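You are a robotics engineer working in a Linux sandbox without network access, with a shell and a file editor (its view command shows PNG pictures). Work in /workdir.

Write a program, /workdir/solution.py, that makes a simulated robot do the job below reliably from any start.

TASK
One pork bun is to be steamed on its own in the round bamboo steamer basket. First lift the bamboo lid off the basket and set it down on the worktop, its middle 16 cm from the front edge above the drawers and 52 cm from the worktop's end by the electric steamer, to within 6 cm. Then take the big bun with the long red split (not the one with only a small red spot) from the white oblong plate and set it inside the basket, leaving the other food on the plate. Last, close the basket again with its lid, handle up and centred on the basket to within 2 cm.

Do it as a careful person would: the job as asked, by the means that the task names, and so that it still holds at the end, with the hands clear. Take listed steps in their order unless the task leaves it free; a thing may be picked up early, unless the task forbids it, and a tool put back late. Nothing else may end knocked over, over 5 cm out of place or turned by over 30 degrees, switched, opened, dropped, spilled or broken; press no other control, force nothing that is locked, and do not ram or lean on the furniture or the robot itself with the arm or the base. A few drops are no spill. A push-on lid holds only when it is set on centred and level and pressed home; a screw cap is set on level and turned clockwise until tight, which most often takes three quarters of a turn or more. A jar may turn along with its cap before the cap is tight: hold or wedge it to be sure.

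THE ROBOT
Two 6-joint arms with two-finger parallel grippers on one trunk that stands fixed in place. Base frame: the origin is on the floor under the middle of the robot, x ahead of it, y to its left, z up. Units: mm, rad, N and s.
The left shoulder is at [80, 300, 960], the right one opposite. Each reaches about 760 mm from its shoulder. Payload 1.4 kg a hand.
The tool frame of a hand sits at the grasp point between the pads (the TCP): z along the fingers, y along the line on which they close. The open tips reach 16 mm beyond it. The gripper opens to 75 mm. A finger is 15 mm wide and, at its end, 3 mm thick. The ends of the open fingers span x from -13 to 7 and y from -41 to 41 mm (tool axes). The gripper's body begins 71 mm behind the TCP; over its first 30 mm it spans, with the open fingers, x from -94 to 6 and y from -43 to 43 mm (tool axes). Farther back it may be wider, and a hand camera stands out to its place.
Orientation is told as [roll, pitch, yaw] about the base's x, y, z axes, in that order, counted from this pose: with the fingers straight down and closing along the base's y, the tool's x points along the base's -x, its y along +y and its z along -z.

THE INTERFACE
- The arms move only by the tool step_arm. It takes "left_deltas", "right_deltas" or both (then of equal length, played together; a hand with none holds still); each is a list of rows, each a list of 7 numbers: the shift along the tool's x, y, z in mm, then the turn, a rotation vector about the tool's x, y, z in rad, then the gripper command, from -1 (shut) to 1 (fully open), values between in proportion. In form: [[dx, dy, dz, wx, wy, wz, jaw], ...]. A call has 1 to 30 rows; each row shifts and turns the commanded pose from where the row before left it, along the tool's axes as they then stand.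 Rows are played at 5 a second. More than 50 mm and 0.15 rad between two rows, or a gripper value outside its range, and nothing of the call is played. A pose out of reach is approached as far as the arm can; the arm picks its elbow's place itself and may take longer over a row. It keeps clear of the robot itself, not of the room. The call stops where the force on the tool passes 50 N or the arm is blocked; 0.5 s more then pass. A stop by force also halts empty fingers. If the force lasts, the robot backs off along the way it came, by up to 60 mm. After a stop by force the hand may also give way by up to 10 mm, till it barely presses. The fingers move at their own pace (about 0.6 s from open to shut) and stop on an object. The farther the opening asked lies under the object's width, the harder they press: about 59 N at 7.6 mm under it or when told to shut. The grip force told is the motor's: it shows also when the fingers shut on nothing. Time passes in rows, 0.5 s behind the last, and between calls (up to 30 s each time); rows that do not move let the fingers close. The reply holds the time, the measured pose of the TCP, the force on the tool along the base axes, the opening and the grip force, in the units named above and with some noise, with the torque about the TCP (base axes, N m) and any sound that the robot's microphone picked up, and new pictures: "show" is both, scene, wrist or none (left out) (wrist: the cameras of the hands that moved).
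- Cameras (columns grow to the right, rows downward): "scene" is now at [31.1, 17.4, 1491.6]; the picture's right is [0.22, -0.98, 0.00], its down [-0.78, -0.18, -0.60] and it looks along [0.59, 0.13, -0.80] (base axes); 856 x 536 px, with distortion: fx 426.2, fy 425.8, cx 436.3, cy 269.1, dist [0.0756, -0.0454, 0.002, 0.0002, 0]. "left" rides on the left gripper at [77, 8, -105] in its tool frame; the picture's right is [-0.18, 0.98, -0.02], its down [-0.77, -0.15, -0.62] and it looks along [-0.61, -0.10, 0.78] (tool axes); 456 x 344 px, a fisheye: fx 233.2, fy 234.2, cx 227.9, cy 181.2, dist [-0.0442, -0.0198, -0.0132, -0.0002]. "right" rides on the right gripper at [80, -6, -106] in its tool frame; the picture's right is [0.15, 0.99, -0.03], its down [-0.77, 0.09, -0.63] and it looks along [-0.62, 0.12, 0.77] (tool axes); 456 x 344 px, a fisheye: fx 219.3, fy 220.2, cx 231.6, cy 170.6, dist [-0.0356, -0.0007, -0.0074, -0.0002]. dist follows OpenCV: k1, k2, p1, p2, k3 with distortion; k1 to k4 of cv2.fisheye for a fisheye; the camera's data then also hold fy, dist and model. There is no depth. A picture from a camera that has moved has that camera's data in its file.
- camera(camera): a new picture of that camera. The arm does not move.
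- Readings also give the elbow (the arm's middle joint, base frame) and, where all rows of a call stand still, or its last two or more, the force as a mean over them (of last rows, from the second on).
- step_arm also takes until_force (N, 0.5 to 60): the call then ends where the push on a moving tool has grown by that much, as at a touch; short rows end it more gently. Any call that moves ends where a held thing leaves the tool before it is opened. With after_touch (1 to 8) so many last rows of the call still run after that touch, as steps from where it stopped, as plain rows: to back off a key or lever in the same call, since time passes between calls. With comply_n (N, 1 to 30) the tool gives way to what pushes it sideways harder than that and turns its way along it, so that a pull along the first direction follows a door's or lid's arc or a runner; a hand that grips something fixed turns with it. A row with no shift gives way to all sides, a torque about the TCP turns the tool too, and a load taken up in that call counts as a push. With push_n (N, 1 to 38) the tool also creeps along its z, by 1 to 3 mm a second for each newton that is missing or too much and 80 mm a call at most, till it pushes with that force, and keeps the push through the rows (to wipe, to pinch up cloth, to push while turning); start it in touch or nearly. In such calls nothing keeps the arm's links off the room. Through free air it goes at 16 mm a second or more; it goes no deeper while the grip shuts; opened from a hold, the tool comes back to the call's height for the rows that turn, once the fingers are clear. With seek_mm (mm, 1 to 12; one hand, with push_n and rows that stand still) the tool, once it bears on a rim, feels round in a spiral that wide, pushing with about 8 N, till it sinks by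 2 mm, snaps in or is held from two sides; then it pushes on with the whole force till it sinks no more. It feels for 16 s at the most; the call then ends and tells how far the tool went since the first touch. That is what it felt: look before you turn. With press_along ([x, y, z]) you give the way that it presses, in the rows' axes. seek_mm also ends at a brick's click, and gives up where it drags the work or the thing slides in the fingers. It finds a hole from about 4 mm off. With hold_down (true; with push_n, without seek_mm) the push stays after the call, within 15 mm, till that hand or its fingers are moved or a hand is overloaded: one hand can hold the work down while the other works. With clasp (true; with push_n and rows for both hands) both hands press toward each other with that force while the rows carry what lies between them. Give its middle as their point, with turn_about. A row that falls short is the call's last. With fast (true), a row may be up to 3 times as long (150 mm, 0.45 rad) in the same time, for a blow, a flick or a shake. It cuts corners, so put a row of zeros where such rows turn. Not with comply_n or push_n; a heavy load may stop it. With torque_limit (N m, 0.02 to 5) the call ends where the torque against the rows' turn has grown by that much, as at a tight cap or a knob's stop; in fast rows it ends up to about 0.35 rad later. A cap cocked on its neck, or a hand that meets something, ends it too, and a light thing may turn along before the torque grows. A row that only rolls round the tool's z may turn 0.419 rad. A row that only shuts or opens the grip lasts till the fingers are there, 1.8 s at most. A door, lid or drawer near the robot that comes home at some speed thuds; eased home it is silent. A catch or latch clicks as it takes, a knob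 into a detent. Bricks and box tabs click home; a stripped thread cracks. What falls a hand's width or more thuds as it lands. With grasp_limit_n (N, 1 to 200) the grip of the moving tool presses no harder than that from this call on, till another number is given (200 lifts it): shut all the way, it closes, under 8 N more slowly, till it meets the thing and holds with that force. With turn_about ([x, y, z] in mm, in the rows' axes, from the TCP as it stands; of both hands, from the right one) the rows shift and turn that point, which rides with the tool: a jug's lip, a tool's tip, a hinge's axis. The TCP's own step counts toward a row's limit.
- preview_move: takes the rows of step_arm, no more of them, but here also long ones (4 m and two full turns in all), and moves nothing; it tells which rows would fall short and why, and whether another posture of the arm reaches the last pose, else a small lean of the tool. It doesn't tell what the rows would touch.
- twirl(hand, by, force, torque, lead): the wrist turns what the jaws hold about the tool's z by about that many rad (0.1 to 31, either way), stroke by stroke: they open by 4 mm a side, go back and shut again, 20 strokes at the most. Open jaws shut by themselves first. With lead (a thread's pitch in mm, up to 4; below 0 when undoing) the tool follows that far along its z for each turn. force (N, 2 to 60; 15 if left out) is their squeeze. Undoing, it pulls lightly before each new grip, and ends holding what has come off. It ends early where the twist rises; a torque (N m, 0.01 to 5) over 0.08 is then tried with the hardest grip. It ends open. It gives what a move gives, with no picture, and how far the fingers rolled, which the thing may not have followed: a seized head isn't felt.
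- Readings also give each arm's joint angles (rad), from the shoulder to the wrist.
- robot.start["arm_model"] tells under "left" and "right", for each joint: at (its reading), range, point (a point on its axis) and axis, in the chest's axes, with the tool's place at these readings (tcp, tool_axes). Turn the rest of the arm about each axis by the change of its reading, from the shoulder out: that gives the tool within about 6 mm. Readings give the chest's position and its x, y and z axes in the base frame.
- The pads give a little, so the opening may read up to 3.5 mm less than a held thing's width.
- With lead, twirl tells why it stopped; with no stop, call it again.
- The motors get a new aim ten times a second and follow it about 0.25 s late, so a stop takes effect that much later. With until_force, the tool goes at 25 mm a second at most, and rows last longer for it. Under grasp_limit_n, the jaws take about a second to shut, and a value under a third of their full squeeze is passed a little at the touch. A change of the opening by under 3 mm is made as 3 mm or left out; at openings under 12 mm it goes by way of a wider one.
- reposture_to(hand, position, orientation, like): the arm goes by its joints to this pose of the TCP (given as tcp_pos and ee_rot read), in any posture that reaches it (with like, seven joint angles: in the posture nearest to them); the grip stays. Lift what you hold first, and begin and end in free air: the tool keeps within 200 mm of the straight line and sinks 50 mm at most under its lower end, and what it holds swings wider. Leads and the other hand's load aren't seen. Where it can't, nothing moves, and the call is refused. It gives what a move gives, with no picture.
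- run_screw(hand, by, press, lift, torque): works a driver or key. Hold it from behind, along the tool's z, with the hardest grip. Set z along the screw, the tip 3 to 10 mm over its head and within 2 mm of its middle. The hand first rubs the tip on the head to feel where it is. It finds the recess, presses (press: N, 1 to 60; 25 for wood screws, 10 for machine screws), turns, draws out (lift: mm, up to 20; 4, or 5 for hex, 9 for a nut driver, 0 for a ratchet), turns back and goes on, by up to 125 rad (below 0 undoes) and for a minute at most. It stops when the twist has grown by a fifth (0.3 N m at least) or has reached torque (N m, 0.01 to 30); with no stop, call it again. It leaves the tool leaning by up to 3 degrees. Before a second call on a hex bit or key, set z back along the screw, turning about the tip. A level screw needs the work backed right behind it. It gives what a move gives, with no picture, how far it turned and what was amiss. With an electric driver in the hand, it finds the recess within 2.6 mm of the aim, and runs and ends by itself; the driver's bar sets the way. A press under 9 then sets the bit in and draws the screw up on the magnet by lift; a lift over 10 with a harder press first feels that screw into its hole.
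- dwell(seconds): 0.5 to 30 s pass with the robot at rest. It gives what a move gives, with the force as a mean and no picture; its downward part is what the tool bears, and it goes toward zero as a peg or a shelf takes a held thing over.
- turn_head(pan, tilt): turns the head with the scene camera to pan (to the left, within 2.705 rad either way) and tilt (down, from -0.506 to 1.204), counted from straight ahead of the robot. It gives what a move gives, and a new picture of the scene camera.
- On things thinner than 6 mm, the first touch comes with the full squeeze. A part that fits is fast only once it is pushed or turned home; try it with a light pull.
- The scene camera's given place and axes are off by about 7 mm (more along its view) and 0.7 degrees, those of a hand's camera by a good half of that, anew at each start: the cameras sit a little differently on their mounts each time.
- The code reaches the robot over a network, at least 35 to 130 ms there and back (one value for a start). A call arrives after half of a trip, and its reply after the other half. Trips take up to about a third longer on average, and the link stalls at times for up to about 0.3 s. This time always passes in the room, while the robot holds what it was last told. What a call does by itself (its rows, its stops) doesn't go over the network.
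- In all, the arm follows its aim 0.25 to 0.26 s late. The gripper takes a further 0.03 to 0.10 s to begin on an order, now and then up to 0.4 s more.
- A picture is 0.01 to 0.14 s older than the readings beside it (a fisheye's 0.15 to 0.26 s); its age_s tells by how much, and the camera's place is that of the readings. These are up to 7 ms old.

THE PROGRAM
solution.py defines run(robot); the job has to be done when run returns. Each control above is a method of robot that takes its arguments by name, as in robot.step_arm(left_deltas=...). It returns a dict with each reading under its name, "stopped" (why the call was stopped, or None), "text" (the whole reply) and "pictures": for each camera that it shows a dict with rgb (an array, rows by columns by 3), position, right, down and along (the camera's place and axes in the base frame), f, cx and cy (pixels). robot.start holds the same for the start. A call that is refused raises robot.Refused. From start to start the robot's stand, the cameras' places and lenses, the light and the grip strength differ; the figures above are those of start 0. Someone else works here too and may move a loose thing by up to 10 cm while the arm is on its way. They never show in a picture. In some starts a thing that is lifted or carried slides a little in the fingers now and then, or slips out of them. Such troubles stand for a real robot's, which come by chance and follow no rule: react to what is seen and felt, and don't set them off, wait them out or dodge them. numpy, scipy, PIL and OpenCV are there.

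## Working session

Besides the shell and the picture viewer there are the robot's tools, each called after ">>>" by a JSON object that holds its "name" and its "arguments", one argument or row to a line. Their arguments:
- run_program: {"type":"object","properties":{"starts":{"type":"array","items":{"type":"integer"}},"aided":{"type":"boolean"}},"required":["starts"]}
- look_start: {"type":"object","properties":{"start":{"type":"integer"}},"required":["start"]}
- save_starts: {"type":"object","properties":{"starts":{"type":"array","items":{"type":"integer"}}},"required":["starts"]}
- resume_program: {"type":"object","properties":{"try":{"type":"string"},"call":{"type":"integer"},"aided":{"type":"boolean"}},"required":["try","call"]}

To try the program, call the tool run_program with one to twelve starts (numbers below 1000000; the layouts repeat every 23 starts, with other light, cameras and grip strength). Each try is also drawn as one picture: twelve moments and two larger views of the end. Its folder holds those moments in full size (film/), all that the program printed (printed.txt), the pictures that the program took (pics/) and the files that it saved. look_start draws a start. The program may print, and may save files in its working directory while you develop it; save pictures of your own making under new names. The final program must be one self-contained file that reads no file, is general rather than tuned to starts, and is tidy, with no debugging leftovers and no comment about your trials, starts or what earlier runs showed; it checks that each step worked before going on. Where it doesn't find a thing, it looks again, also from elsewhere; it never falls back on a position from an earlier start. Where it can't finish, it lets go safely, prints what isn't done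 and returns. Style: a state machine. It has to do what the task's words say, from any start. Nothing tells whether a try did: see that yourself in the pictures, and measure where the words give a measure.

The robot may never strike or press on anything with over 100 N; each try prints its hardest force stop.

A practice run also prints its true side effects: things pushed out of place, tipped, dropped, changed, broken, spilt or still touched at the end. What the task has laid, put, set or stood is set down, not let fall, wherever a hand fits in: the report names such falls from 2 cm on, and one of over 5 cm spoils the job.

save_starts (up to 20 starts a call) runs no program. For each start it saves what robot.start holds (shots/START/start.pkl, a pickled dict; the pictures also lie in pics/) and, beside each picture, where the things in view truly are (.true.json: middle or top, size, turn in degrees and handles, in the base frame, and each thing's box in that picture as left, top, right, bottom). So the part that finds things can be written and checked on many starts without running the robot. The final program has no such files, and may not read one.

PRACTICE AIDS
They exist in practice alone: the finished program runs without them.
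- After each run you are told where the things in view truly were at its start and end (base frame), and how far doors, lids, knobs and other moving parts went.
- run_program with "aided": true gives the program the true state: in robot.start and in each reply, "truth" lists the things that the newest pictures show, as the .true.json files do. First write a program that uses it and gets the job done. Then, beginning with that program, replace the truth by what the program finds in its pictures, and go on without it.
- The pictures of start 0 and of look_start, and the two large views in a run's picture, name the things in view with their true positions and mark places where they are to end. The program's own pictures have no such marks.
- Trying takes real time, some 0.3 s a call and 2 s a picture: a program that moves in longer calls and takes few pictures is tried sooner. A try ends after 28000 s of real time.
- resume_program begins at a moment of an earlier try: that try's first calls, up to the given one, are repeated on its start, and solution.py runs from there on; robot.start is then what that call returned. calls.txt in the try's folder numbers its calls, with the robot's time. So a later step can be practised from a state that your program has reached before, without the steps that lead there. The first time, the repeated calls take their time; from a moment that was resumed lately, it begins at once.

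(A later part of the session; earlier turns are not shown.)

View /workdir/tmp/a.png

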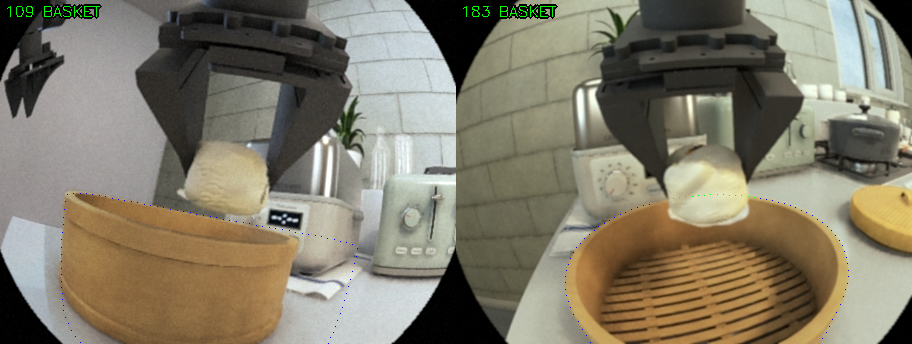

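```bash
cd /workdir && wc -l src/*.py && cat src/a_base.py src/b_vision.py
```

```text
  148 src/a_base.py
  366 src/b_vision.py
  256 src/c_arm.py
  133 src/d_plan.py
  365 src/e_job.py
 1268 total
"""Put the split pork bun into the bamboo steamer basket and close the basket again.

A state machine looks at the worktop with the head camera after every step and picks the next
step from what it sees. Near a thing, the hand's camera corrects the arm's own idea of where it
is. The bun lies too far back for a good grip, so the plate is first slid nearer by its rim, and
it is slid back at the end.
Units are mm, rad and N; places are in the base frame as the head camera sees it.
"""
from collections import Counter
from contextlib import suppress
from copy import copy
from itertools import product

import cv2
import numpy as np
from scipy import ndimage
from scipy.spatial.transform import Rotation

DEG = np.pi / 180
UP = np.array([0.0, 0.0, 1.0])
FINGERS_DOWN = np.diag([-1.0, 1.0, -1.0])

LID_FROM_FRONT, LID_FROM_END = 160.0, 520.0
BAMBOO_RADIUS, BASKET_BORE, BASKET_HEIGHT, BASKET_FLOOR = 100.0, 91.0, 71.0, 16.0
LID_SEAT, LID_HEIGHT, HANDLE_TOP = 63.5, 37.0, 51.0
PLATE_HALF, PLATE_CORNER, PLATE_HEIGHT, PLATE_FLOOR = np.array([73.0, 116.5]), 31.0, 21.0, 6.0
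BUN_RADIUS, BUN_HEIGHT = 30.0, 39.0
WEIGHTS = {'the lid': 1.05, 'the bun': 0.3}


class Setback(Exception):
    """A step did not work out; the state machine looks again and decides anew."""


# ---------------------------------------------------------------- geometry

class Pose:
    """A place p with axes R; `pose @ x` carries points or another pose, `pose + v` shifts it."""

    def __init__(self, p, R=np.eye(3)):
        self.p, self.R = np.array(p, float), R

    def __matmul__(self, other):
        if isinstance(other, Pose):
            return Pose(self @ other.p, self.R @ other.R)
        return np.asarray(other, float) @ self.R.T + self.p

    def __add__(self, shift):
        return Pose(self.p + shift, self.R)

    def inverse(self):
        back = np.linalg.inv(self.R)
        return Pose(-back @ self.p, back)

    def at_height(self, z):
        return Pose([*self.p[:2], z], self.R)

    def nudged(self, values):
        """Shifted by the first three values and tilted by the other two."""
        return Pose(self.p + values[:3], turned([*values[3:], 0]) @ self.R)

    def turn_to(self, other):
        return Rotation.from_matrix(self.R.T @ other.R).as_rotvec()

    def toward(self, other, share):
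        return Pose(self.p + share * (other.p - self.p), self.R @ turned(share * self.turn_to(other)))

    @property
    def yaw(self):
        return bearing(self.R[:, 0])


def turned(vector):
    return Rotation.from_rotvec(vector).as_matrix()


def level(place, yaw=0.0):
    return Pose(place, turned(yaw * UP))


def attitude(yaw, lean, roll=0.0):
    """Tool axes with the fingers leaning from straight down toward the heading yaw."""
    return Rotation.from_euler('ZY', [yaw, -lean]).as_matrix() @ FINGERS_DOWN @ turned(roll * UP)


def heading(yaw):
    return np.array([np.cos(yaw), np.sin(yaw), 0.0])


def bearing(vector):
    return np.arctan2(vector[1], vector[0])


def degrees(first, last, step):
    return np.arange(first, last + step / 2, step) * DEG


def wrapped(angle, period=2 * np.pi):
    return (angle + period / 2) % period - period / 2


def apart(a, b):
    """Level distance between two places."""
    return np.hypot(*(a - b)[:2])


def unit(vectors):
    return vectors / (np.linalg.norm(vectors, axis=-1, keepdims=True) + 1e-9)


def grid(xs, ys):
    return np.stack(np.meshgrid(xs, ys, [0.0], indexing='ij'), -1)[:, :, 0]


def rings(*profile):
    """Points on level circles, each given as (radius, height)."""
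    circle = np.array([heading(a) for a in (np.arange(96) + 0.5) * np.pi / 48])
    return np.concatenate([radius * circle + height * UP for radius, height in profile])


class Body:
    """A convex shape whose outline shows in a picture layer as a drop, or a ridge, of at least `contrast`."""

    def __init__(self, points, layer='straw', contrast=0.05, ridge=False):
        self.points, self.layer, self.contrast, self.ridge = points, layer, contrast, ridge

    def outline(self, eye, count=120):
        """Evenly spread points of the body that form its outline as seen from eye."""
        rays = unit(self.points - eye)
        along = unit(rays.mean(0))
        right = unit(np.cross(along, UP + 1e-3))
        flat = rays @ np.c_[right, np.cross(along, right)] / np.maximum(rays @ along, 0.05)[:, None]
        hull = cv2.convexHull(flat.astype(np.float32) * 1000, returnPoints=False)[:, 0]
        loop = np.r_[hull, hull[0]]
        run = np.r_[0, np.cumsum(np.linalg.norm(np.diff(rays[loop], axis=0), axis=1))]
        stops = np.linspace(0, run[-1], count, endpoint=False)
        return np.stack([np.interp(stops, run, column) for column in self.points[loop].T], 1)


BASKET = Body(rings((98, 0), (98, BASKET_HEIGHT)))
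LID = Body(rings((88, 0), (100, 8), (100, 31), (97, 33), (10, LID_HEIGHT)))
CLOSED_BASKET = Body(np.r_[BASKET.points, LID.points + LID_SEAT * UP])
CORNER = rings((PLATE_CORNER, PLATE_HEIGHT))
PLATE = Body(CORNER + np.sign(CORNER) * [*(PLATE_HALF - PLATE_CORNER), 0], 'glaze', 0.02, ridge=True)
BUN = Body(rings((30, 14), (29, 21), (25, 29), (17, 35), (5, BUN_HEIGHT)), 'light', 0.03)
FINGERTIP = np.array([*product((-3, 4), (0, 3), [16]), *product((-27, -1), (0, 13), [-12])], float)


# ---------------------------------------------------------------- seeing

class View:
    """One picture with its camera, split into layers that bear changes of light and colour."""

    def __init__(self, picture):
        axes = np.array([picture['right'], picture['down'], picture['along']]).T
        self.camera = Pose(picture['position'], Rotation.from_matrix(axes).as_matrix())
        self.focal = np.array([picture['f'], picture.get('fy', picture['f'])])
        self.middle = np.array([picture['cx'], picture['cy']])
        self.dist = np.array(picture.get('dist', np.zeros(5)), float)
        self.fisheye = picture.get('model') == 'fisheye'
        rgb = cv2.GaussianBlur(picture['rgb'].astype(np.float32), (0, 0), 0.7)
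        grey = rgb.mean(2)
        plain = (grey > np.median(grey) * 0.8) & (rgb.max(2) < 250)
        red, green, blue = np.moveaxis(rgb / np.median(rgb[plain] / grey[plain, None], 0), 2, 0)
        self.layers = {
            'light': np.log(grey + 20),
            'glaze': np.log(grey + 20) - 0.2 * np.log(280 - grey),
            'straw': ((red + green) / 2 - blue) / (np.maximum(red, green) + 40),
            'red': (red - green - np.abs(green - blue)) / (grey + 40),
        }
        self.hidden = np.zeros(grey.shape, np.uint8)
        if self.fisheye:
            rows, columns = np.indices(grey.shape)
            fringe = np.hypot(columns - self.middle[0], rows - self.middle[1]) > 0.75 * self.focal[0]
            self.hidden[fringe & (ndimage.minimum_filter(grey, 11) < 10)] = 1

    def project(self, points):
        x, y, z = np.moveaxis(self.camera.inverse() @ points, -1, 0)
        k = self.dist
        if self.fisheye:
            off = np.hypot(x, y) + 1e-9
            angle = np.minimum(np.arctan2(off, z), 1.35)
            gain = angle * np.polyval([*k[::-1], 1], angle ** 2) / off
            return np.stack([x * gain, y * gain], -1) * self.focal + self.middle
        x, y = x / np.maximum(z, 1), y / np.maximum(z, 1)
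        r2 = np.minimum(x * x + y * y, 2.2)
        gain = np.polyval([k[4], k[1], k[0], 1], r2)
        bent = [x * gain + 2 * k[2] * x * y + k[3] * (r2 + 2 * x * x),
                y * gain + 2 * k[3] * x * y + k[2] * (r2 + 2 * y * y)]
        return np.stack(bent, -1) * self.focal + self.middle

    def along_sight(self, place, z):
        """The place at height z that the camera sees in line with the given one."""
        sight = place - self.camera.p
        return self.camera.p + sight * (z - self.camera.p[2]) / sight[2]

    def sample(self, layer, pixels):
        return ndimage.map_coordinates(self.layers[layer], np.moveaxis(pixels, -1, 0)[::-1], order=1, mode='nearest')

    def shows(self, pixels):
        return ndimage.map_coordinates(self.hidden, np.moveaxis(pixels, -1, 0)[::-1], order=0, cval=1) == 0

    def without(self, *bodies, margin=3):
        """This view less what convex bodies cover, each given by its points."""
        view = copy(self)
        view.hidden = self.hidden.copy()
        for points in bodies:
            hull = self.project(Body(points).outline(self.camera.p)).astype(np.int32)
            cv2.fillPoly(view.hidden, [hull], 1)
            cv2.polylines(view.hidden, [hull], True, 1, 2 * margin)
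        return view

    def trace(self, points):
        """Pixels of closed outlines, and their outward normals."""
        pixels = self.project(points)
        tangent = unit(np.roll(pixels, -1, -2) - np.roll(pixels, 1, -2))
        return pixels, tangent[..., ::-1] * [1, -1]

    def across(self, layer, pixels, normals, width):
        return self.sample(layer, pixels - width * normals) - self.sample(layer, pixels + width * normals)

    def drop(self, body, pixels, normals, width):
        """How clearly the layer shows a body's edge across an outline, in units of its contrast.

        Bamboo pales where it gleams, so near the end of its colour a step in light counts too.
        """
        inner, outer = (pixels + way * (width + 1.2 * body.ridge) * normals for way in (-1, 1))
        if body.ridge:
            samples = self.sample(body.layer, [inner, pixels, outer])
            within, on, beyond = smooth = ndimage.uniform_filter1d(samples, 5, mode='wrap')
            clutter = ndimage.uniform_filter1d(np.abs(samples - smooth).mean(0), 5, mode='wrap')
            gleam, shade = on - (within + beyond) / 2 - np.abs(within - beyond) / 5, np.tanh((beyond - on) / 0.1)
            fall = np.maximum(gleam, 2 * body.contrast * shade) - 2 * np.maximum(clutter - body.contrast, 0)
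        else:
            fall = self.across(body.layer, pixels, normals, width)
        if body.layer == 'straw' and self.fisheye:
            ending = np.clip(self.across('straw', pixels, normals, 14), 0, 0.1)
            fall += ending * np.tanh(4 * np.abs(self.across('light', pixels, normals, width)))
        return fall / body.contrast * (self.shows(inner) & self.shows(outer))

    def likeness(self, body, poses, width):
        """For each of many nearby poses, how well the body's outline lies on edges."""
        outline = body.outline(poses[0].inverse() @ self.camera.p, 60)
        pixels, normals = self.trace(np.array([pose @ outline for pose in poses]))
        return np.tanh(self.drop(body, pixels, normals, width) / 3).mean(1)


class Fit:
    """The values for which a body at pose_of(values) lies best on the edges of a picture.

    guess and covariance tell what is known beforehand. Afterwards `match` is the share of the
    visible outline that lies on an edge, and `seen` the share of the outline that is visible.
    """

    def __init__(self, view, body, pose_of, guess, covariance, tries=600):
        self.view, self.body, self.pose_of = view, body, pose_of
        self.guess, self.trust = np.array(guess, float), np.linalg.inv(covariance)
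        starts = np.random.default_rng(0).multivariate_normal(self.guess, covariance, tries)
        starts[0] = self.guess
        order = np.argsort(-view.likeness(body, [pose_of(start) for start in starts], 4))
        results = [self.refine(starts[i]) for i in {0, *order[:3]}]
        self.score, self.match, self.seen, self.values, self.covariance = max(results, key=lambda result: result[0])
        self.pose = pose_of(self.values)

    def surprise(self, values):
        return (values - self.guess) @ self.trust @ (values - self.guess)

    def refine(self, values):
        view, body = self.view, self.body
        for reach in (9, 6, 4, 3, 3):
            pose = self.pose_of(values)
            outline = body.outline(pose.inverse() @ view.camera.p)
            pixels, normals = view.trace(pose @ outline)
            offsets = np.arange(-reach, reach + 0.1, 0.25)
            drops = view.drop(body, pixels + offsets[:, None, None] * normals, normals, 1.2)
            miss, found = offsets[drops.argmax(0)], (drops.max(0) > 1) & view.shows(pixels)
            slope = np.stack([((view.project(self.pose_of(values + nudge) @ outline) - pixels) * normals).sum(1)
                              for nudge in 1e-4 * np.eye(len(values))], 1) / 1e-4
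            rest = miss
            for _ in range(4):
                weighted = slope.T * found / (1 + (2 * rest / reach) ** 2) ** 2 / 4
                trust = self.trust + weighted @ slope
                step = np.linalg.solve(trust, weighted @ miss - self.trust @ (values - self.guess))
                rest = miss - slope @ step
            values = values + step
        visible = view.shows(pixels)
        match = (found & (np.abs(rest) < 1.5)).sum() / max(visible.sum(), 1)
        score = (found * np.exp(-rest ** 2 / 2)).sum() - self.surprise(values) / 2
        return score, match, visible.mean(), values, np.linalg.inv(trust)

    def holds(self, match=0.6, seen=0.25):
        return self.match >= match and self.seen >= seen


def best_of(fits):
    return max(fits, key=lambda fit: fit.score, default=None)


def spread(*sigmas):
    return np.diag(np.square(sigmas))


def fit_level(view, body, guess, shift, rise=0.01, turn=1e-3, tries=600):
    """Fit a body that stands level near the pose guess."""
    return Fit(view, body, lambda v: level(v[:3], v[3]), [*guess.p, guess.yaw], spread(shift, shift, rise, turn), tries)


def patches(mask, places, least):
    """The places of each connected patch of a mask with at least so many cells, largest first."""
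    labels, count = ndimage.label(mask)
    sizes = np.bincount(labels.ravel(), minlength=count + 1)[1:]
    return [places[labels == i + 1] for i in np.argsort(-sizes) if sizes[i] >= least]


def bamboo_patches(view, z):
    """Middles, at height z, of the straw-coloured patches that are about as big as the basket."""
    places = grid(np.arange(150, 1100, 5.0), np.arange(-900, 900, 5.0)) + z * UP
    pixels = view.project(places)
    mask = (view.sample('straw', pixels) > 0.17) & view.shows(pixels)
    mask = ndimage.binary_opening(ndimage.binary_fill_holes(mask), iterations=5)
    return [patch.mean(0) for patch in patches(mask, places, 700) if len(patch) < 5000]


def find_closed_basket(view, rough_height):
    """The closed basket; its known size gives its distance and so the height of the worktop."""
    fits = [fit_level(view, CLOSED_BASKET, level(view.along_sight(middle, z + 50) - 50 * UP), 12, 20)
            for middle in bamboo_patches(view, rough_height) for z in rough_height + np.arange(-160, 81, 60)]
    best = best_of(fits)
    if best is None or not best.holds(0.7, 0.8):
        raise Setback('the closed basket is not in sight')
    return fit_level(view, CLOSED_BASKET, best.pose, 200, 200, tries=1).pose


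def brightening(light, axis, contrast=0.015):
    """From -1 to 1, how sharply it gets lighter along an axis."""
    return np.tanh(ndimage.gaussian_filter1d(light, 0.6, axis, order=1) / contrast)


def find_worktop(view, basket):
    """The worktop's front left corner, with x toward the wall and y toward the left.

    The worktop's end shows against the darker floor, and that edge stops at the front.
    """
    depth, across = np.arange(-420.0, 40, 2), np.arange(BAMBOO_RADIUS, 520, 2.0)

    def light(yaw, xs, ys):
        return view.sample('light', view.project(level(basket.p, yaw) @ grid(xs, ys)))

    found = []
    for yaw in degrees(-25, 25, 0.5):
        front = brightening(light(yaw, depth[depth < -BAMBOO_RADIUS], np.arange(-450.0, 100, 10)), 0).mean(1)
        end = -brightening(light(yaw, depth[depth > -140], across), 1, 0.05).mean(0)
        found.append((np.abs(front).max() + end.max(), end.max(), yaw, across[end.argmax()]))
    _, strength, yaw, y = max(found)
    edge = -brightening(light(yaw, depth, y + np.arange(-4, 5, 2.0)), 1, 0.05).min(1)
    x = depth[np.cumsum(edge - strength * 0.7).argmin()]
    if strength < 0.4 or not view.shows(view.project(level(basket.p, yaw) @ [[x - 20, y + 20, 0]])).all():
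        raise Setback("the worktop's corner is not in sight")
    return level(basket.p, yaw) @ Pose([x, y, 0])


def fit_plate(view, guess):
    """Fit the plate near the pose guess; its pose's x and y axes are stretched to its size."""
    def pose_of(values):
        x, y, turn, *stretch = values
        return level(guess.p + [x, y, 0], guess.yaw + turn) @ Pose(0 * UP, np.diag([*stretch, 1]))

    return Fit(view, PLATE, pose_of, [0, 0, 0, 1, 1], spread(8, 8, 3 * DEG, 0.025, 0.025))


def find_plate(view, worktop, last):
    """The oblong plate, near its last pose if it has one, with x across it and toward the wall."""
    cell, found = 3.0, []
    halves = np.round(PLATE_HALF / cell).astype(int)
    for yaw in last.yaw + degrees(-28, 28, 4) if last else worktop.yaw + degrees(-90, 86, 4):
        places = level(worktop @ [300, -550, 0], yaw) @ grid(*[np.arange(-500, 500, cell)] * 2)
        light, sides = view.sample('light', view.project(places + PLATE_HEIGHT * UP)), []
        for axis, slack in enumerate((3, 5)):
            ridge = np.tanh(-ndimage.gaussian_filter1d(light, 1.0, axis, order=2) / 0.01)
            line = ndimage.uniform_filter1d(ridge, int(1.4 * halves[1 - axis]), 1 - axis)
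            line = ndimage.maximum_filter1d(line, slack, axis)
            sides += [np.roll(line, way * halves[axis], axis) for way in (1, -1)]
        score = ndimage.gaussian_filter(np.mean(sides, 0), 1)
        peaks = (score == ndimage.maximum_filter(score, 9)) & (score > 0.3)
        found += [(value, level(place, yaw)) for value, place in zip(score[peaks], places[peaks])]
    guesses = [last] if last else []
    for _, pose in sorted(found, key=lambda entry: -entry[0]):
        if all(apart(pose.p, other.p) > 20 for other in guesses) and not (last and apart(pose.p, last.p) > 150):
            guesses.append(pose)
        if len(guesses) == 10:
            break
    fit = best_of(fit_plate(view, guess) for guess in guesses)
    if fit is None or not fit.holds(0.55, 0.6):
        raise Setback('the plate is not in sight')
    return fit.pose


def red_marks(view, places):
    """Middle, length and strength of the thin dark red marks on a 1 mm grid of places."""
    pixels = view.project(places)
    red = ndimage.gaussian_filter(view.sample('red', pixels), 1.5)
    red = np.minimum(ndimage.white_tophat(red, 21), np.maximum(red - np.percentile(red, 60), 0))
    strength = np.sqrt(red * ndimage.black_tophat(view.sample('light', pixels), 21)) * view.shows(pixels)
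    for peak in np.argwhere((strength == ndimage.maximum_filter(strength, 31)) & (strength > 0.1)):
        labels, _ = ndimage.label(strength > 0.5 * strength[tuple(peak)])
        mark = places[labels == labels[tuple(peak)]]
        if len(mark) > 10:
            yield mark.mean(0), np.sqrt(16 * np.linalg.eigvalsh(np.cov(mark.T))[-1]), strength[tuple(peak)]


def roundness(view, places):
    """For a grid of places, how well edges form the outline of a bun that lies there."""
    outline = BUN.outline(view.camera.p - places.mean((0, 1)), 60)
    pixels, normals = view.trace(places[:, :, None] + outline)
    across, along = (view.drop(BUN, pixels, way, 1.1) for way in (normals, normals[..., ::-1] * [1, -1]))
    return ((across ** 2 - along ** 2) / (across ** 2 + along ** 2 + 1) + 0.5 * np.tanh(across / 1.5)).mean(2)


def fit_bun(view, near, reach):
    """Where, within reach of a place and level with it, a bun's outline fits best, and how well."""
    offsets = grid(*[np.arange(-reach, reach + 1.0)] * 2)
    score = ndimage.gaussian_filter(roundness(view, near + offsets), 1.5) - (np.linalg.norm(offsets, axis=2) > reach)
    return near + offsets.reshape(-1, 3)[score.argmax()], score.max()


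def find_split_bun(view, floor):
    """The bun with a long red split, and no mere spot, over a 1 mm grid of places on its support."""
    top = (BUN_HEIGHT - 5) * UP
    found = [(*fit_bun(view, middle - top, 22), strength) for middle, length, strength in red_marks(view, floor + top)
             if BUN_RADIUS / 2 < length < 2 * BUN_RADIUS and strength > 0.15]
    found = [(score * strength, place) for place, score, strength in found if score > 0.55]
    return max(found, key=lambda entry: entry[0])[1] if found else None


def shows_split(view, bun):
    """Whether a red mark shows where the top of a bun at this place would be."""
    top = bun + (BUN_HEIGHT - 5) * UP + grid(*[np.arange(-40.0, 41)] * 2)
    return any(strength > 0.2 and apart(middle, bun) < 25 for middle, _, strength in red_marks(view, top))


def find_bun_on_bamboo(view, middle):
    """The bun as a pale, round patch on the straw-coloured disc round middle."""
    offsets = grid(*[np.arange(-BASKET_BORE, BASKET_BORE, 2.0)] * 2)
    pixels = view.project(middle + offsets + BUN_HEIGHT * 0.6 * UP)
    straw = ndimage.gaussian_filter(view.sample('straw', pixels), 2)
    within = view.shows(pixels) & (np.linalg.norm(offsets, axis=2) < BASKET_BORE)
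    pale = within & (straw < 0.7 * np.median(straw))
    pale = ndimage.binary_opening(pale, iterations=6)
    found = [fit_bun(view, patch.mean(0), 14) for patch in patches(pale, middle + offsets, 250)]
    return next((place for place, score in found if score > 0.35), None)


def find_fallen_bun(view, earlier, worktop):
    """The bun, whichever way up, as an outline on the worktop or plate that an earlier view lacks."""
    places = worktop @ grid(np.arange(0, 470, 2.5), -np.arange(0, 950, 2.5))
    now, then = (ndimage.gaussian_filter(roundness(each, places), 0.6) for each in (view, earlier))
    gain = (now - 0.7 * ndimage.maximum_filter(then, 7)) * (now > 0.65)
    return places.reshape(-1, 3)[gain.argmax()] if gain.max() > 0.5 else None


def overlapping(basket, lid):
    return apart(basket.p, lid.p) < 1.95 * BAMBOO_RADIUS


def resting_lid(basket, place):
    """The lid with its middle over a place: seated, on the basket's rim, leaning on it or beside it."""
    off = np.array([*place[:2], basket.p[2]]) - basket.p
    stages = [5, 15, 26, 36, 92, 105, 150, 190, 198]
    rise = np.interp(np.linalg.norm(off), stages, [LID_SEAT, 69, 70, 71, 71, 57, 41, 33, 0])
    tilt = np.interp(np.linalg.norm(off), stages, [0, -5, -10, 0, 0, 38, 29, 22, 0]) * DEG
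    return Pose(basket.p + off + rise * UP, turned(tilt * np.cross(UP, unit(off))))


def fit_pair(view, basket):
    """Fits of the basket, near its given pose, and of the lid on or against it, each without the other."""
    def lid_pose(values):
        return resting_lid(basket, values).nudged([0, 0, *values[2:]])

    lids = [resting_lid(basket, basket.p + off * heading(way))
            for off in range(0, 211, 10) for way in np.arange(0, 2 * np.pi, 10 / (off + 1))]
    lid = lids[view.without(basket @ BASKET.points).likeness(LID, lids, 3).argmax()]
    for _ in range(3):
        lid_fit = Fit(view.without(basket @ BASKET.points), LID, lid_pose,
                      [*lid.p[:2], 0, 0, 0], spread(8, 8, 1, 1.5 * DEG, 1.5 * DEG), 200)
        basket_fit = fit_level(view.without(lid_fit.pose @ LID.points), BASKET, basket, 8, tries=200)
        basket, lid = basket_fit.pose, lid_fit.pose
    return basket_fit, lid_fit


def find_basket_and_lid(view, last):
    """The basket, which stood at `last`, and its lid, which is on it, against it or beside it."""
    z = last.p[2]
    spots = [Pose(middle).at_height(z) for middle in bamboo_patches(view, z + 35) if apart(middle, last.p) < 600]
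    baskets, lids, closed = ([fit_level(view, body, spot, 25) for spot in spots]
                             for body in (BASKET, LID, CLOSED_BASKET))
    pairs = [(basket, lid) for basket, lid in product(baskets, lids) if not overlapping(basket.pose, lid.pose)]
    pairs += [fit_pair(view, start) for start in [last, *(fit.pose for fit in closed)]]
    basket, lid = max(pairs, key=lambda pair: sum(fit.seen * (2 * fit.match - 1) for fit in pair))
    if not (basket.holds(0.6, 0.15) and lid.holds()):
        raise Setback('the basket and its lid are not both in sight')
    return basket.pose, lid.pose


def handle_yaw(view, lid):
    """The heading of the strap handle: the one along which the lid's middle is most streaked."""
    strap = grid(np.arange(-16.0, 17), np.arange(-16.0, 17)) + (HANDLE_TOP - 4) * UP

    def streak(yaw):
        light = view.sample('light', view.project(lid @ level(0 * UP, yaw) @ strap))
        return ndimage.gaussian_filter1d(light.mean(0), 2.5, order=1).std()

    return max(degrees(-90, 88, 2), key=streak)
```

```bash
cd /workdir && cat src/c_arm.py src/d_plan.py
```

```text
# ---------------------------------------------------------------- the arms

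class Arm:
    """One arm, moved by where its hand truly is.

    `error` holds what the hand's camera has taught: six joint offsets and a shift of the frame.
    `aim` is the pose that the rows played so far command, as the robot itself counts it.
    `sag` is what the aim allows for the joints giving way under the `load` in the hand.
    """

    SHOULDER, LINKS, HAND, CRANK = 20.0, np.array([264.0, 252.2, 74.0]), 166.4, 44.0
    LONGEST, WIDEST = 514.0, 75.0
    LOWEST = np.array([-2.5, -1.53, 0.1, -1.29, -1.53, -2.05])
    HIGHEST = np.array([2.5, 2.05, 2.6, 1.77, 1.53, 2.05])
    FRICTION = np.array([0.18, 0.66, 0.44, 0.4, 0.28, 0.22]) * DEG
    STIFFNESS = np.array([80e3, 80e3, 80e3, 10e3, 10e3, 10e3])
    UNKNOWN = spread(*np.array([1.0, 1.0, 1.0, 3.0, 3.0, 3.0]) * DEG, 8, 8, 8)
    DRIFT = spread(*np.array([0.2, 0.2, 0.2, 0.6, 0.6, 0.6]) * DEG, 3, 3, 3)

    def __init__(self, robot, side):
        self.robot, self.side = robot, side
        outward = 1 if side == 'left' else -1
        self.foot = np.array(robot.start['chest position']) + [*robot.start['arm_model'][side]['point'][0][:2], 0]
        self.rest = Pose(self.foot + [230, 230 * outward, 120], attitude(40 * DEG * outward, 45 * DEG))
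        self.error, self.doubt, self.mount = np.zeros(9), self.UNKNOWN, np.zeros(3)
        self.load, self.sag = 0.0, np.zeros(6)
        self.asked, self.parked = self.WIDEST, False
        self.take(robot.start)
        self.aim = self.read
        camera = self.read.inverse() @ View(robot.start['pictures'][side]).camera
        self.cube = camera @ [0, 0, -12]

    # kinematics

    def forward(self, joints):
        out, left = heading(joints[0]), heading(joints[0] + np.pi / 2)
        pitches = np.cumsum(joints[1:4])
        links = np.outer(np.sin(pitches), out) + np.outer(np.cos(pitches), UP)
        z = np.cos(joints[4]) * links[2] + np.sin(joints[4]) * left
        unrolled = np.cos(pitches[2]) * out - np.sin(pitches[2]) * UP
        x = np.cos(joints[5]) * unrolled + np.sin(joints[5]) * np.cross(z, unrolled)
        place = self.foot + self.SHOULDER * out + self.LINKS @ links + self.HAND * z + self.CRANK * x
        return Pose(place, np.c_[x, np.cross(z, x), z])

    def inverse(self, pose):
        """Joint angles for a pose, and the distance from the shoulder to the wrist."""
        x, y, z = pose.R.T
        upper, fore, short = self.LINKS
        wrist = pose.p - self.HAND * z - self.CRANK * x - self.foot
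        swing = bearing(wrist)
        out, left = heading(swing), heading(swing + np.pi / 2)
        pitch = np.arctan2(z @ out, z[2])
        ahead, above = wrist @ out - self.SHOULDER - short * np.sin(pitch), wrist[2] - short * np.cos(pitch)
        span = np.hypot(ahead, above)
        elbow = np.arccos(max(-1, min(1, (span ** 2 - upper ** 2 - fore ** 2) / (2 * upper * fore))))
        lift = np.arctan2(ahead, above) - np.arctan2(fore * np.sin(elbow), upper + fore * np.cos(elbow))
        unrolled = np.cos(pitch) * out - np.sin(pitch) * UP
        return np.array([swing, lift, elbow, wrapped(pitch - lift - elbow), np.arcsin(max(-1, min(1, z @ left))),
                         np.arctan2(-unrolled @ y, unrolled @ x)]), span

    def levers(self, joints):
        """How far the hand rises for a turn of each joint."""
        heights = np.array([self.forward(joints + nudge).p[2] for nudge in 1e-4 * np.eye(6)])
        return (heights - self.forward(joints).p[2]) / 1e-4

    def true_pose(self, error):
        return self.forward(self.joints + error[:6]) + error[6:]

    @property
    def pose(self):
        return self.true_pose(self.error)

    def solve(self, pose):
        """The joint readings at which the hand truly has this pose, and its margins in mm.

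        The first two margins, of the arm's length and the wrist's bend, grow toward the shoulder.
        """
        joints, span = self.inverse(pose + -self.error[6:])
        joints -= self.error[:6]
        ends = np.r_[np.roll(self.HIGHEST - joints, -3), np.delete(joints - self.LOWEST, 2)]
        return joints, np.r_[self.LONGEST - span, 100 * ends]

    def slack(self, *poses):
        return min(self.solve(pose)[1].min() for pose in poses)

    def facing(self, place):
        return bearing(place - self.foot)

    def drawn_in(self, pose, margin=4.0):
        """The pose, drawn toward the shoulder as far as it takes to reach it."""
        nearer = (pose + -pull * heading(self.facing(pose.p)) for pull in range(200))
        return next((near for near in nearer if self.solve(near)[1][:2].min() >= margin), pose)

    def room(self, pose, obstacles, opening):
        """The least gap between the hand, fingertips aside, and rings (middle of top, bore, radius)."""
        points = [(5, way * (opening / 2 + outer * np.interp(z, [-50, -30, -10], [38, 22, 12])), z)
                  for z, outer, way in product(range(-70, -9, 4), (0, 1), (1, -1))]
        points += [(5, y, z) for y in (-43, 0, 43) for z in (-85, -100)]
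        points += [self.cube * [share, share, 1] for share in (0.2, 0.4, 0.6, 0.8, 1)]
        radii = np.r_[np.zeros(len(points) - 5), 5, 5, 5, 5, 16]
        points, gaps = pose @ points, []
        for top, bore, radius in obstacles:
            out = np.linalg.norm((points - top)[:, :2], axis=1)
            beside, above = np.maximum(bore - out, out - radius), points[:, 2] - top[2]
            gaps.append(np.where((beside > 0) & (above > 0), np.hypot(beside, above), np.maximum(beside, above)))
        return np.min(gaps - radii)

    # motion

    def take(self, reply):
        turn = Rotation.from_euler('xyz', reply[self.side + '_ee_rot']).as_matrix()
        self.read = Pose(reply[self.side + '_tcp_pos'], turn @ FINGERS_DOWN)
        self.joints = self.inverse(self.read)[0]
        self.opening, self.squeeze = reply[self.side + '_grip_width'], reply[self.side + '_gripper_force']

    def play(self, rows, **options):
        for first in range(0, len(rows), 30):
            chunk = [[*map(float, row), float(2 * self.asked / self.WIDEST - 1)] for row in rows[first:first + 30]]
            reply = self.robot.step_arm(**{self.side + '_deltas': chunk}, **options)
            self.take(reply)
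            if reply['stopped']:
                self.aim = self.read
                raise Setback(reply['stopped'])

    def follow(self, path):
        """Go through joint readings, leading each joint by what friction and load hold it back."""
        self.parked = False
        joints, lead, rows = self.joints, self.inverse(self.aim)[0] - self.joints - self.sag, []
        for target in path:
            way, distance, joints = np.sign(target - joints), np.abs(target - joints), target
            fade = np.where(way * lead < self.FRICTION, 0.002, 0.08)
            lead = lead + (way * self.FRICTION - lead) * (1 - np.exp(-distance / fade))
            self.sag = self.load * self.levers(joints) / self.STIFFNESS
            aim = self.forward(np.clip(joints + lead + self.sag, self.LOWEST, self.HIGHEST))
            for left in range(steps_between(self.aim, aim, 45, 0.13), 0, -1):
                step = self.aim.toward(aim, 1 / left)
                rows.append([*(self.aim.inverse() @ step.p), *self.aim.turn_to(step)])
                self.aim = step
        self.play(rows)

    def move(self, target, step=15.0):
        """Move along a straight line, so many mm a row."""
        start = self.pose
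        shares = np.linspace(0, 1, steps_between(start, target, step, step * 0.005) + 1)[1:]
        self.follow([self.solve(self.drawn_in(start.toward(target, share), 0))[0] for share in shares])

    def settle(self, target, step=8.0, within=1.8):
        """Move again and again till the hand is at target."""
        for _ in range(6):
            self.move(target, step=step)
            miss = np.linalg.norm(self.pose.p - target.p)
            if miss < within:
                return
        if miss > within + 6:
            raise Setback(f'the {self.side} hand does not get to its place')

    def swing(self, target):
        """Move joint by joint between two poses in free air."""
        joints = self.solve(self.drawn_in(target))[0]
        count = int(np.abs(joints - self.joints).max() / 0.06) + 1
        self.follow(np.linspace(self.joints, joints, count + 1)[1:])

    def touch_down(self, target, name):
        """Sink over target till the hand, or what it holds, stalls on the named thing."""
        heights, patience = [self.pose.p[2] - target.p[2]], 3
        while len(heights) <= patience or heights[-1 - patience] - heights[-1] > 2.5:
            if heights[-1] < -14:
                raise Setback(f'{name} is not felt where it should be')
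            self.move(target + (heights[-1] - 3) * UP)
            heights.append(self.pose.p[2] - target.p[2])
            patience = 3 if heights[-1] < 7 else 5

    def grip(self, opening, force=None):
        """Set the opening. Something soft that gives way may stop the call; the readings tell the outcome."""
        self.asked = min(opening, self.WIDEST)
        with suppress(Setback):
            self.play(np.zeros((3, 6)), **({'grasp_limit_n': force} if force else {}))

    def release(self, opening):
        self.load, self.sag = 0.0, np.zeros(6)
        self.grip(opening)

    def holds(self):
        """Whether a thing is between the fingers; on something soft they close till they feel it."""
        while self.squeeze < 0.6 and self.asked > 24:
            self.grip(self.asked - 3.5)
        return self.squeeze >= 0.6 and self.opening > 2

    def rise_to(self, z):
        if self.pose.p[2] < z - 10:
            self.move(self.drawn_in(self.pose.at_height(z)))

    def park(self):
        """Go out of the head camera's sight; going there by reposture_to makes `aim` exact again."""
        self.asked = self.WIDEST
        self.swing(self.rest)
        rest = self.forward(self.solve(self.rest)[0])
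        angles = Rotation.from_matrix(rest.R @ FINGERS_DOWN).as_euler('xyz')
        self.take(self.robot.reposture_to(hand=self.side, position=rest.p.tolist(), orientation=angles.tolist()))
        self.aim, self.parked = rest, True

    # the hand's camera

    def view(self):
        """A picture from the resting hand, less what the gripper covers."""
        self.play(np.zeros((2, 6)))
        view = View(self.robot.camera(camera=self.side)['pictures'][self.side])
        if not self.mount.any() and self.asked == self.WIDEST:
            self.mount = self.mount_error(view)
        view.camera += self.read.R @ self.mount
        sections = [(17, (-13, 8), (-1, 5)), (-52, (-60, 7), (-1, 42)), (-72, (-60, 7), (-1, 42))]
        finger = np.array([(x, self.opening / 2 + y, z) for z, xs, ys in sections for x in xs for y in ys])
        body = list(product((-94, 6), (-60, 60), (-62, -140)))
        return view.without(*[self.read @ part for part in (finger, finger * [1, -1, 1], body)], margin=5)

    def mount_error(self, view):
        """How far, in tool axes, the camera sits from its given place, as the fingertips show it."""
        shift, doubt = np.zeros(3), spread(3, 3, 3)
        for way in 1, -1:
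            finger = Body(FINGERTIP * [1, way, 1], 'light', -0.08)
            fit = Fit(view, finger, lambda v: self.read @ Pose([0, way * self.opening / 2, 0] - v), shift, doubt)
            if not fit.holds(0.55, 0.9):
                return np.zeros(3)
            shift, doubt = fit.values, fit.covariance
        return shift

    def as_read(self, thing, error):
        """Where points or a pose seem to be if the arm's readings are taken at their word."""
        return self.read @ self.true_pose(error).inverse() @ thing

    def sight(self, view, body, pose, hiding=()):
        """Correct `error` by a view of a body whose pose is known; false if the view shows it gone."""
        view = view.without(*[self.as_read(points, self.error) for points in hiding], margin=6)
        expected = self.as_read(pose, self.error)
        if view.shows(view.project(expected @ body.outline(expected.inverse() @ view.camera.p))).mean() < 0.3:
            return True
        fit = Fit(view, body, lambda error: self.as_read(pose, error), self.error, self.doubt + self.DRIFT)
        there = fit.holds(0.5, 0.2) and fit.surprise(fit.values) < 22
        self.error, self.doubt = (fit.values, fit.covariance) if there else (self.error, self.doubt + self.UNKNOWN)
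        return there

    def watch_lid(self, basket, guess):
        """The pose of the lid that the other hand holds over the basket."""
        view, doubt = self.view(), spread(8, 8, 5, 4 * DEG, 4 * DEG)
        if all(self.sight(view, BASKET, basket, [guess @ LID.points]) for _ in range(2)):
            view = view.without(self.as_read(basket @ BASKET.points, self.error))
            fit = Fit(view, LID, lambda v: self.as_read(guess.nudged(v), self.error), np.zeros(5), doubt)
            if fit.holds(0.6, 0.15):
                return guess.nudged(fit.values)
        raise Setback('the lid is not over the basket')


def steps_between(start, end, shift, turn):
    return int(max(np.linalg.norm(end.p - start.p) / shift, np.linalg.norm(start.turn_to(end)) / turn)) + 1


# ---------------------------------------------------------------- choosing grips

AMPLE = 14.0
LID_LIFT = 36.0
BUN_GRIP, BUN_FREE = 20.0, 62.0
BUN_CARRY = BASKET_HEIGHT + BUN_GRIP + 27


class Plan:
    """An option, with its least margin to any limit or obstacle and a cost in like units."""

    def __init__(self, margin, cost, **details):
        self.margin, self.cost = margin, cost
        self.__dict__.update(details)

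    def merit(self):
        return min(self.margin, AMPLE) + 2 * min(self.margin, AMPLE / 3) - self.cost


def best_plan(plans):
    return max(plans, key=Plan.merit)


def surface(z):
    return z * UP, -np.inf, np.inf


def disc(place, height, radius):
    return place + height * UP, -np.inf, radius


def wall(basket):
    return basket.p + BASKET_HEIGHT * UP, BASKET_BORE, BAMBOO_RADIUS


def on_handle(yaw, lean):
    """The hand, in the lid's frame, with its fingertips on the lid on both sides of the strap."""
    return Pose((LID_HEIGHT + 3 + 16 * np.cos(lean) + 5 * np.sin(lean)) * UP - 3 * heading(yaw), attitude(yaw, lean))


def plan_lid_grip(arm, lid, strap, lean, obstacles):
    """A pinch across the strap; the fingers turn the lid into line if they are a little askew."""
    def option(yaw):
        grip = lid @ on_handle(yaw, lean)
        askew = abs(wrapped(yaw - strap, np.pi)) / DEG
        margin = min(arm.slack(grip, grip + 20 * UP), 2 * arm.room(grip, obstacles, 50))
        return Plan(margin, (askew / 9) ** 2, grip=grip, yaw=yaw)

    return best_plan(option(strap + end + off) for end in (0, np.pi) for off in degrees(-33, 33, 3))


def plan_lid_rest(arm, goal, leeway, lean, obstacles):
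    """Where, within leeway of goal, and with what heading the arm best lets go of the lid."""
    def option(shift, turn):
        yaw = arm.facing(goal) + turn
        grip = Pose(goal + shift) @ on_handle(yaw, lean)
        gaps = [apart(goal + shift, top) - radius - BAMBOO_RADIUS
                for top, _, radius in obstacles if top[2] > goal[2] + 10]
        margin = min(arm.slack(grip, grip + 15 * UP) / 2 - 2, 2 * arm.room(grip, obstacles, 50), *gaps)
        cost = np.linalg.norm(shift) / 5 + abs(turn) / DEG / 10 + max(0, 60 - arm.slack(grip)) / 10
        return Plan(margin, cost, place=goal + shift, yaw=yaw, grip=grip)

    shifts = [share * leeway * heading(way) for share in (0.5, 1) for way in degrees(0, 330, 30) if leeway]
    return best_plan(option(shift, turn) for shift in [np.zeros(3), *shifts] for turn in degrees(-20, 20, 20))


def plan_lid_move(arm, lid, strap, goal, leeway, obstacles):
    def option(lean):
        take, leave = plan_lid_grip(arm, lid, strap, lean, obstacles), plan_lid_rest(arm, goal, leeway, lean, obstacles)
        cost = take.cost + leave.cost + abs(lean / DEG - 50) / 4
        return Plan(min(take.margin, leave.margin), cost, arm=arm, take=take, leave=leave)

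    return best_plan(option(lean) for lean in degrees(44, 66, 2))


def plan_bun_grip(arm, bun, square, lean_after, obstacles):
    """A grip from both sides, with about the lean it is let go with; among other food, heading `square`."""
    best, freedom = (arm.facing(bun), 20 * DEG) if square is None else (square, 8 * DEG)

    def option(yaw, lean):
        grip = Pose(bun + BUN_GRIP * UP - 3 * heading(yaw), attitude(yaw, lean))
        margin = min(arm.slack(grip, grip + 15 * UP), 1.5 * arm.room(grip, obstacles, arm.WIDEST))
        cost = ((yaw - best) / freedom) ** 2 + ((lean - lean_after + 5 * DEG) / (10 * DEG)) ** 2
        return Plan(margin, cost, grip=grip, yaw=yaw, lean=lean)

    choices = product(arm.facing(bun) + degrees(-48, 48, 6), degrees(21, 54, 3))
    return best_plan(option(*choice) for choice in choices)


def plan_bun_rest(arm, floor, obstacles):
    """Where the bun is let go: as near a place on the floor it is to lie on as the hand gets."""
    yaw = arm.facing(floor)

    def option(lean, short, high):
        grip = Pose(floor + (BUN_GRIP + high) * UP - short * heading(yaw), attitude(yaw, lean))
        margin = min(arm.slack(grip, grip + 10 * UP) + 3, arm.room(grip, obstacles, BUN_FREE) - 1)
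        return Plan(margin, abs(lean / DEG - 40) / 6 + short / 6 + high, grip=grip, yaw=yaw, lean=lean)

    choices = product(degrees(30, 62, 2), range(0, 41, 4), range(2, 12, 3))
    return best_plan(option(*choice) for choice in choices)


def plan_bun_move(arm, relief, bun, square, basket, lid):
    """The bun's way into the basket or, if only a relieving arm reaches that, onto the lying lid."""
    around = [surface(basket.p[2]), disc(lid, LID_HEIGHT, BAMBOO_RADIUS), disc(lid, HANDLE_TOP, 20)]
    solid = [*around, disc(basket.p, BASKET_HEIGHT, BAMBOO_RADIUS)]

    def option(last):
        inside = plan_bun_rest(last, basket.p + BASKET_FLOOR * UP, [*around, wall(basket)])
        halt = lid + (LID_HEIGHT - 2) * UP - 62 * heading(last.facing(lid))
        leave = inside if arm is last else plan_bun_rest(arm, halt, solid)
        take = plan_bun_grip(arm, bun, square, leave.lean, solid)
        margin = min(take.margin, leave.margin + 6, inside.margin + 6)
        return Plan(margin, take.cost + inside.cost / 4 + 12 * (arm is not last), arm=arm, take=take, leave=leave)

    return best_plan(option(last) for last in [arm, *relief])


def plan_plate_slide(arm, plate, stops, obstacles):
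    """A pinch on the plate's front rim, one finger under it, that the arm can lead through all stops."""
    half_width, roll = PLATE_HALF[0] * np.linalg.norm(plate.R[:, 0]), -np.sign(arm.foot[1]) * np.pi / 2

    def option(along, turn, lean):
        hold = Pose([-1 - half_width, along, PLATE_HEIGHT], attitude(turn, lean, roll))
        grips = [stop @ hold for stop in stops]
        margin = min(arm.slack(*grips), *(arm.room(grip, obstacles, 25) for grip in grips))
        cost = (along / 20) ** 2 + abs(turn) / DEG + (lean / DEG - 50) / 2
        return Plan(margin, cost, arm=arm, grip=grips[0])

    choices = product(range(-75, 76, 15), degrees(-5, 5, 5), degrees(50, 68, 3))
    return best_plan(option(*choice) for choice in choices)
```

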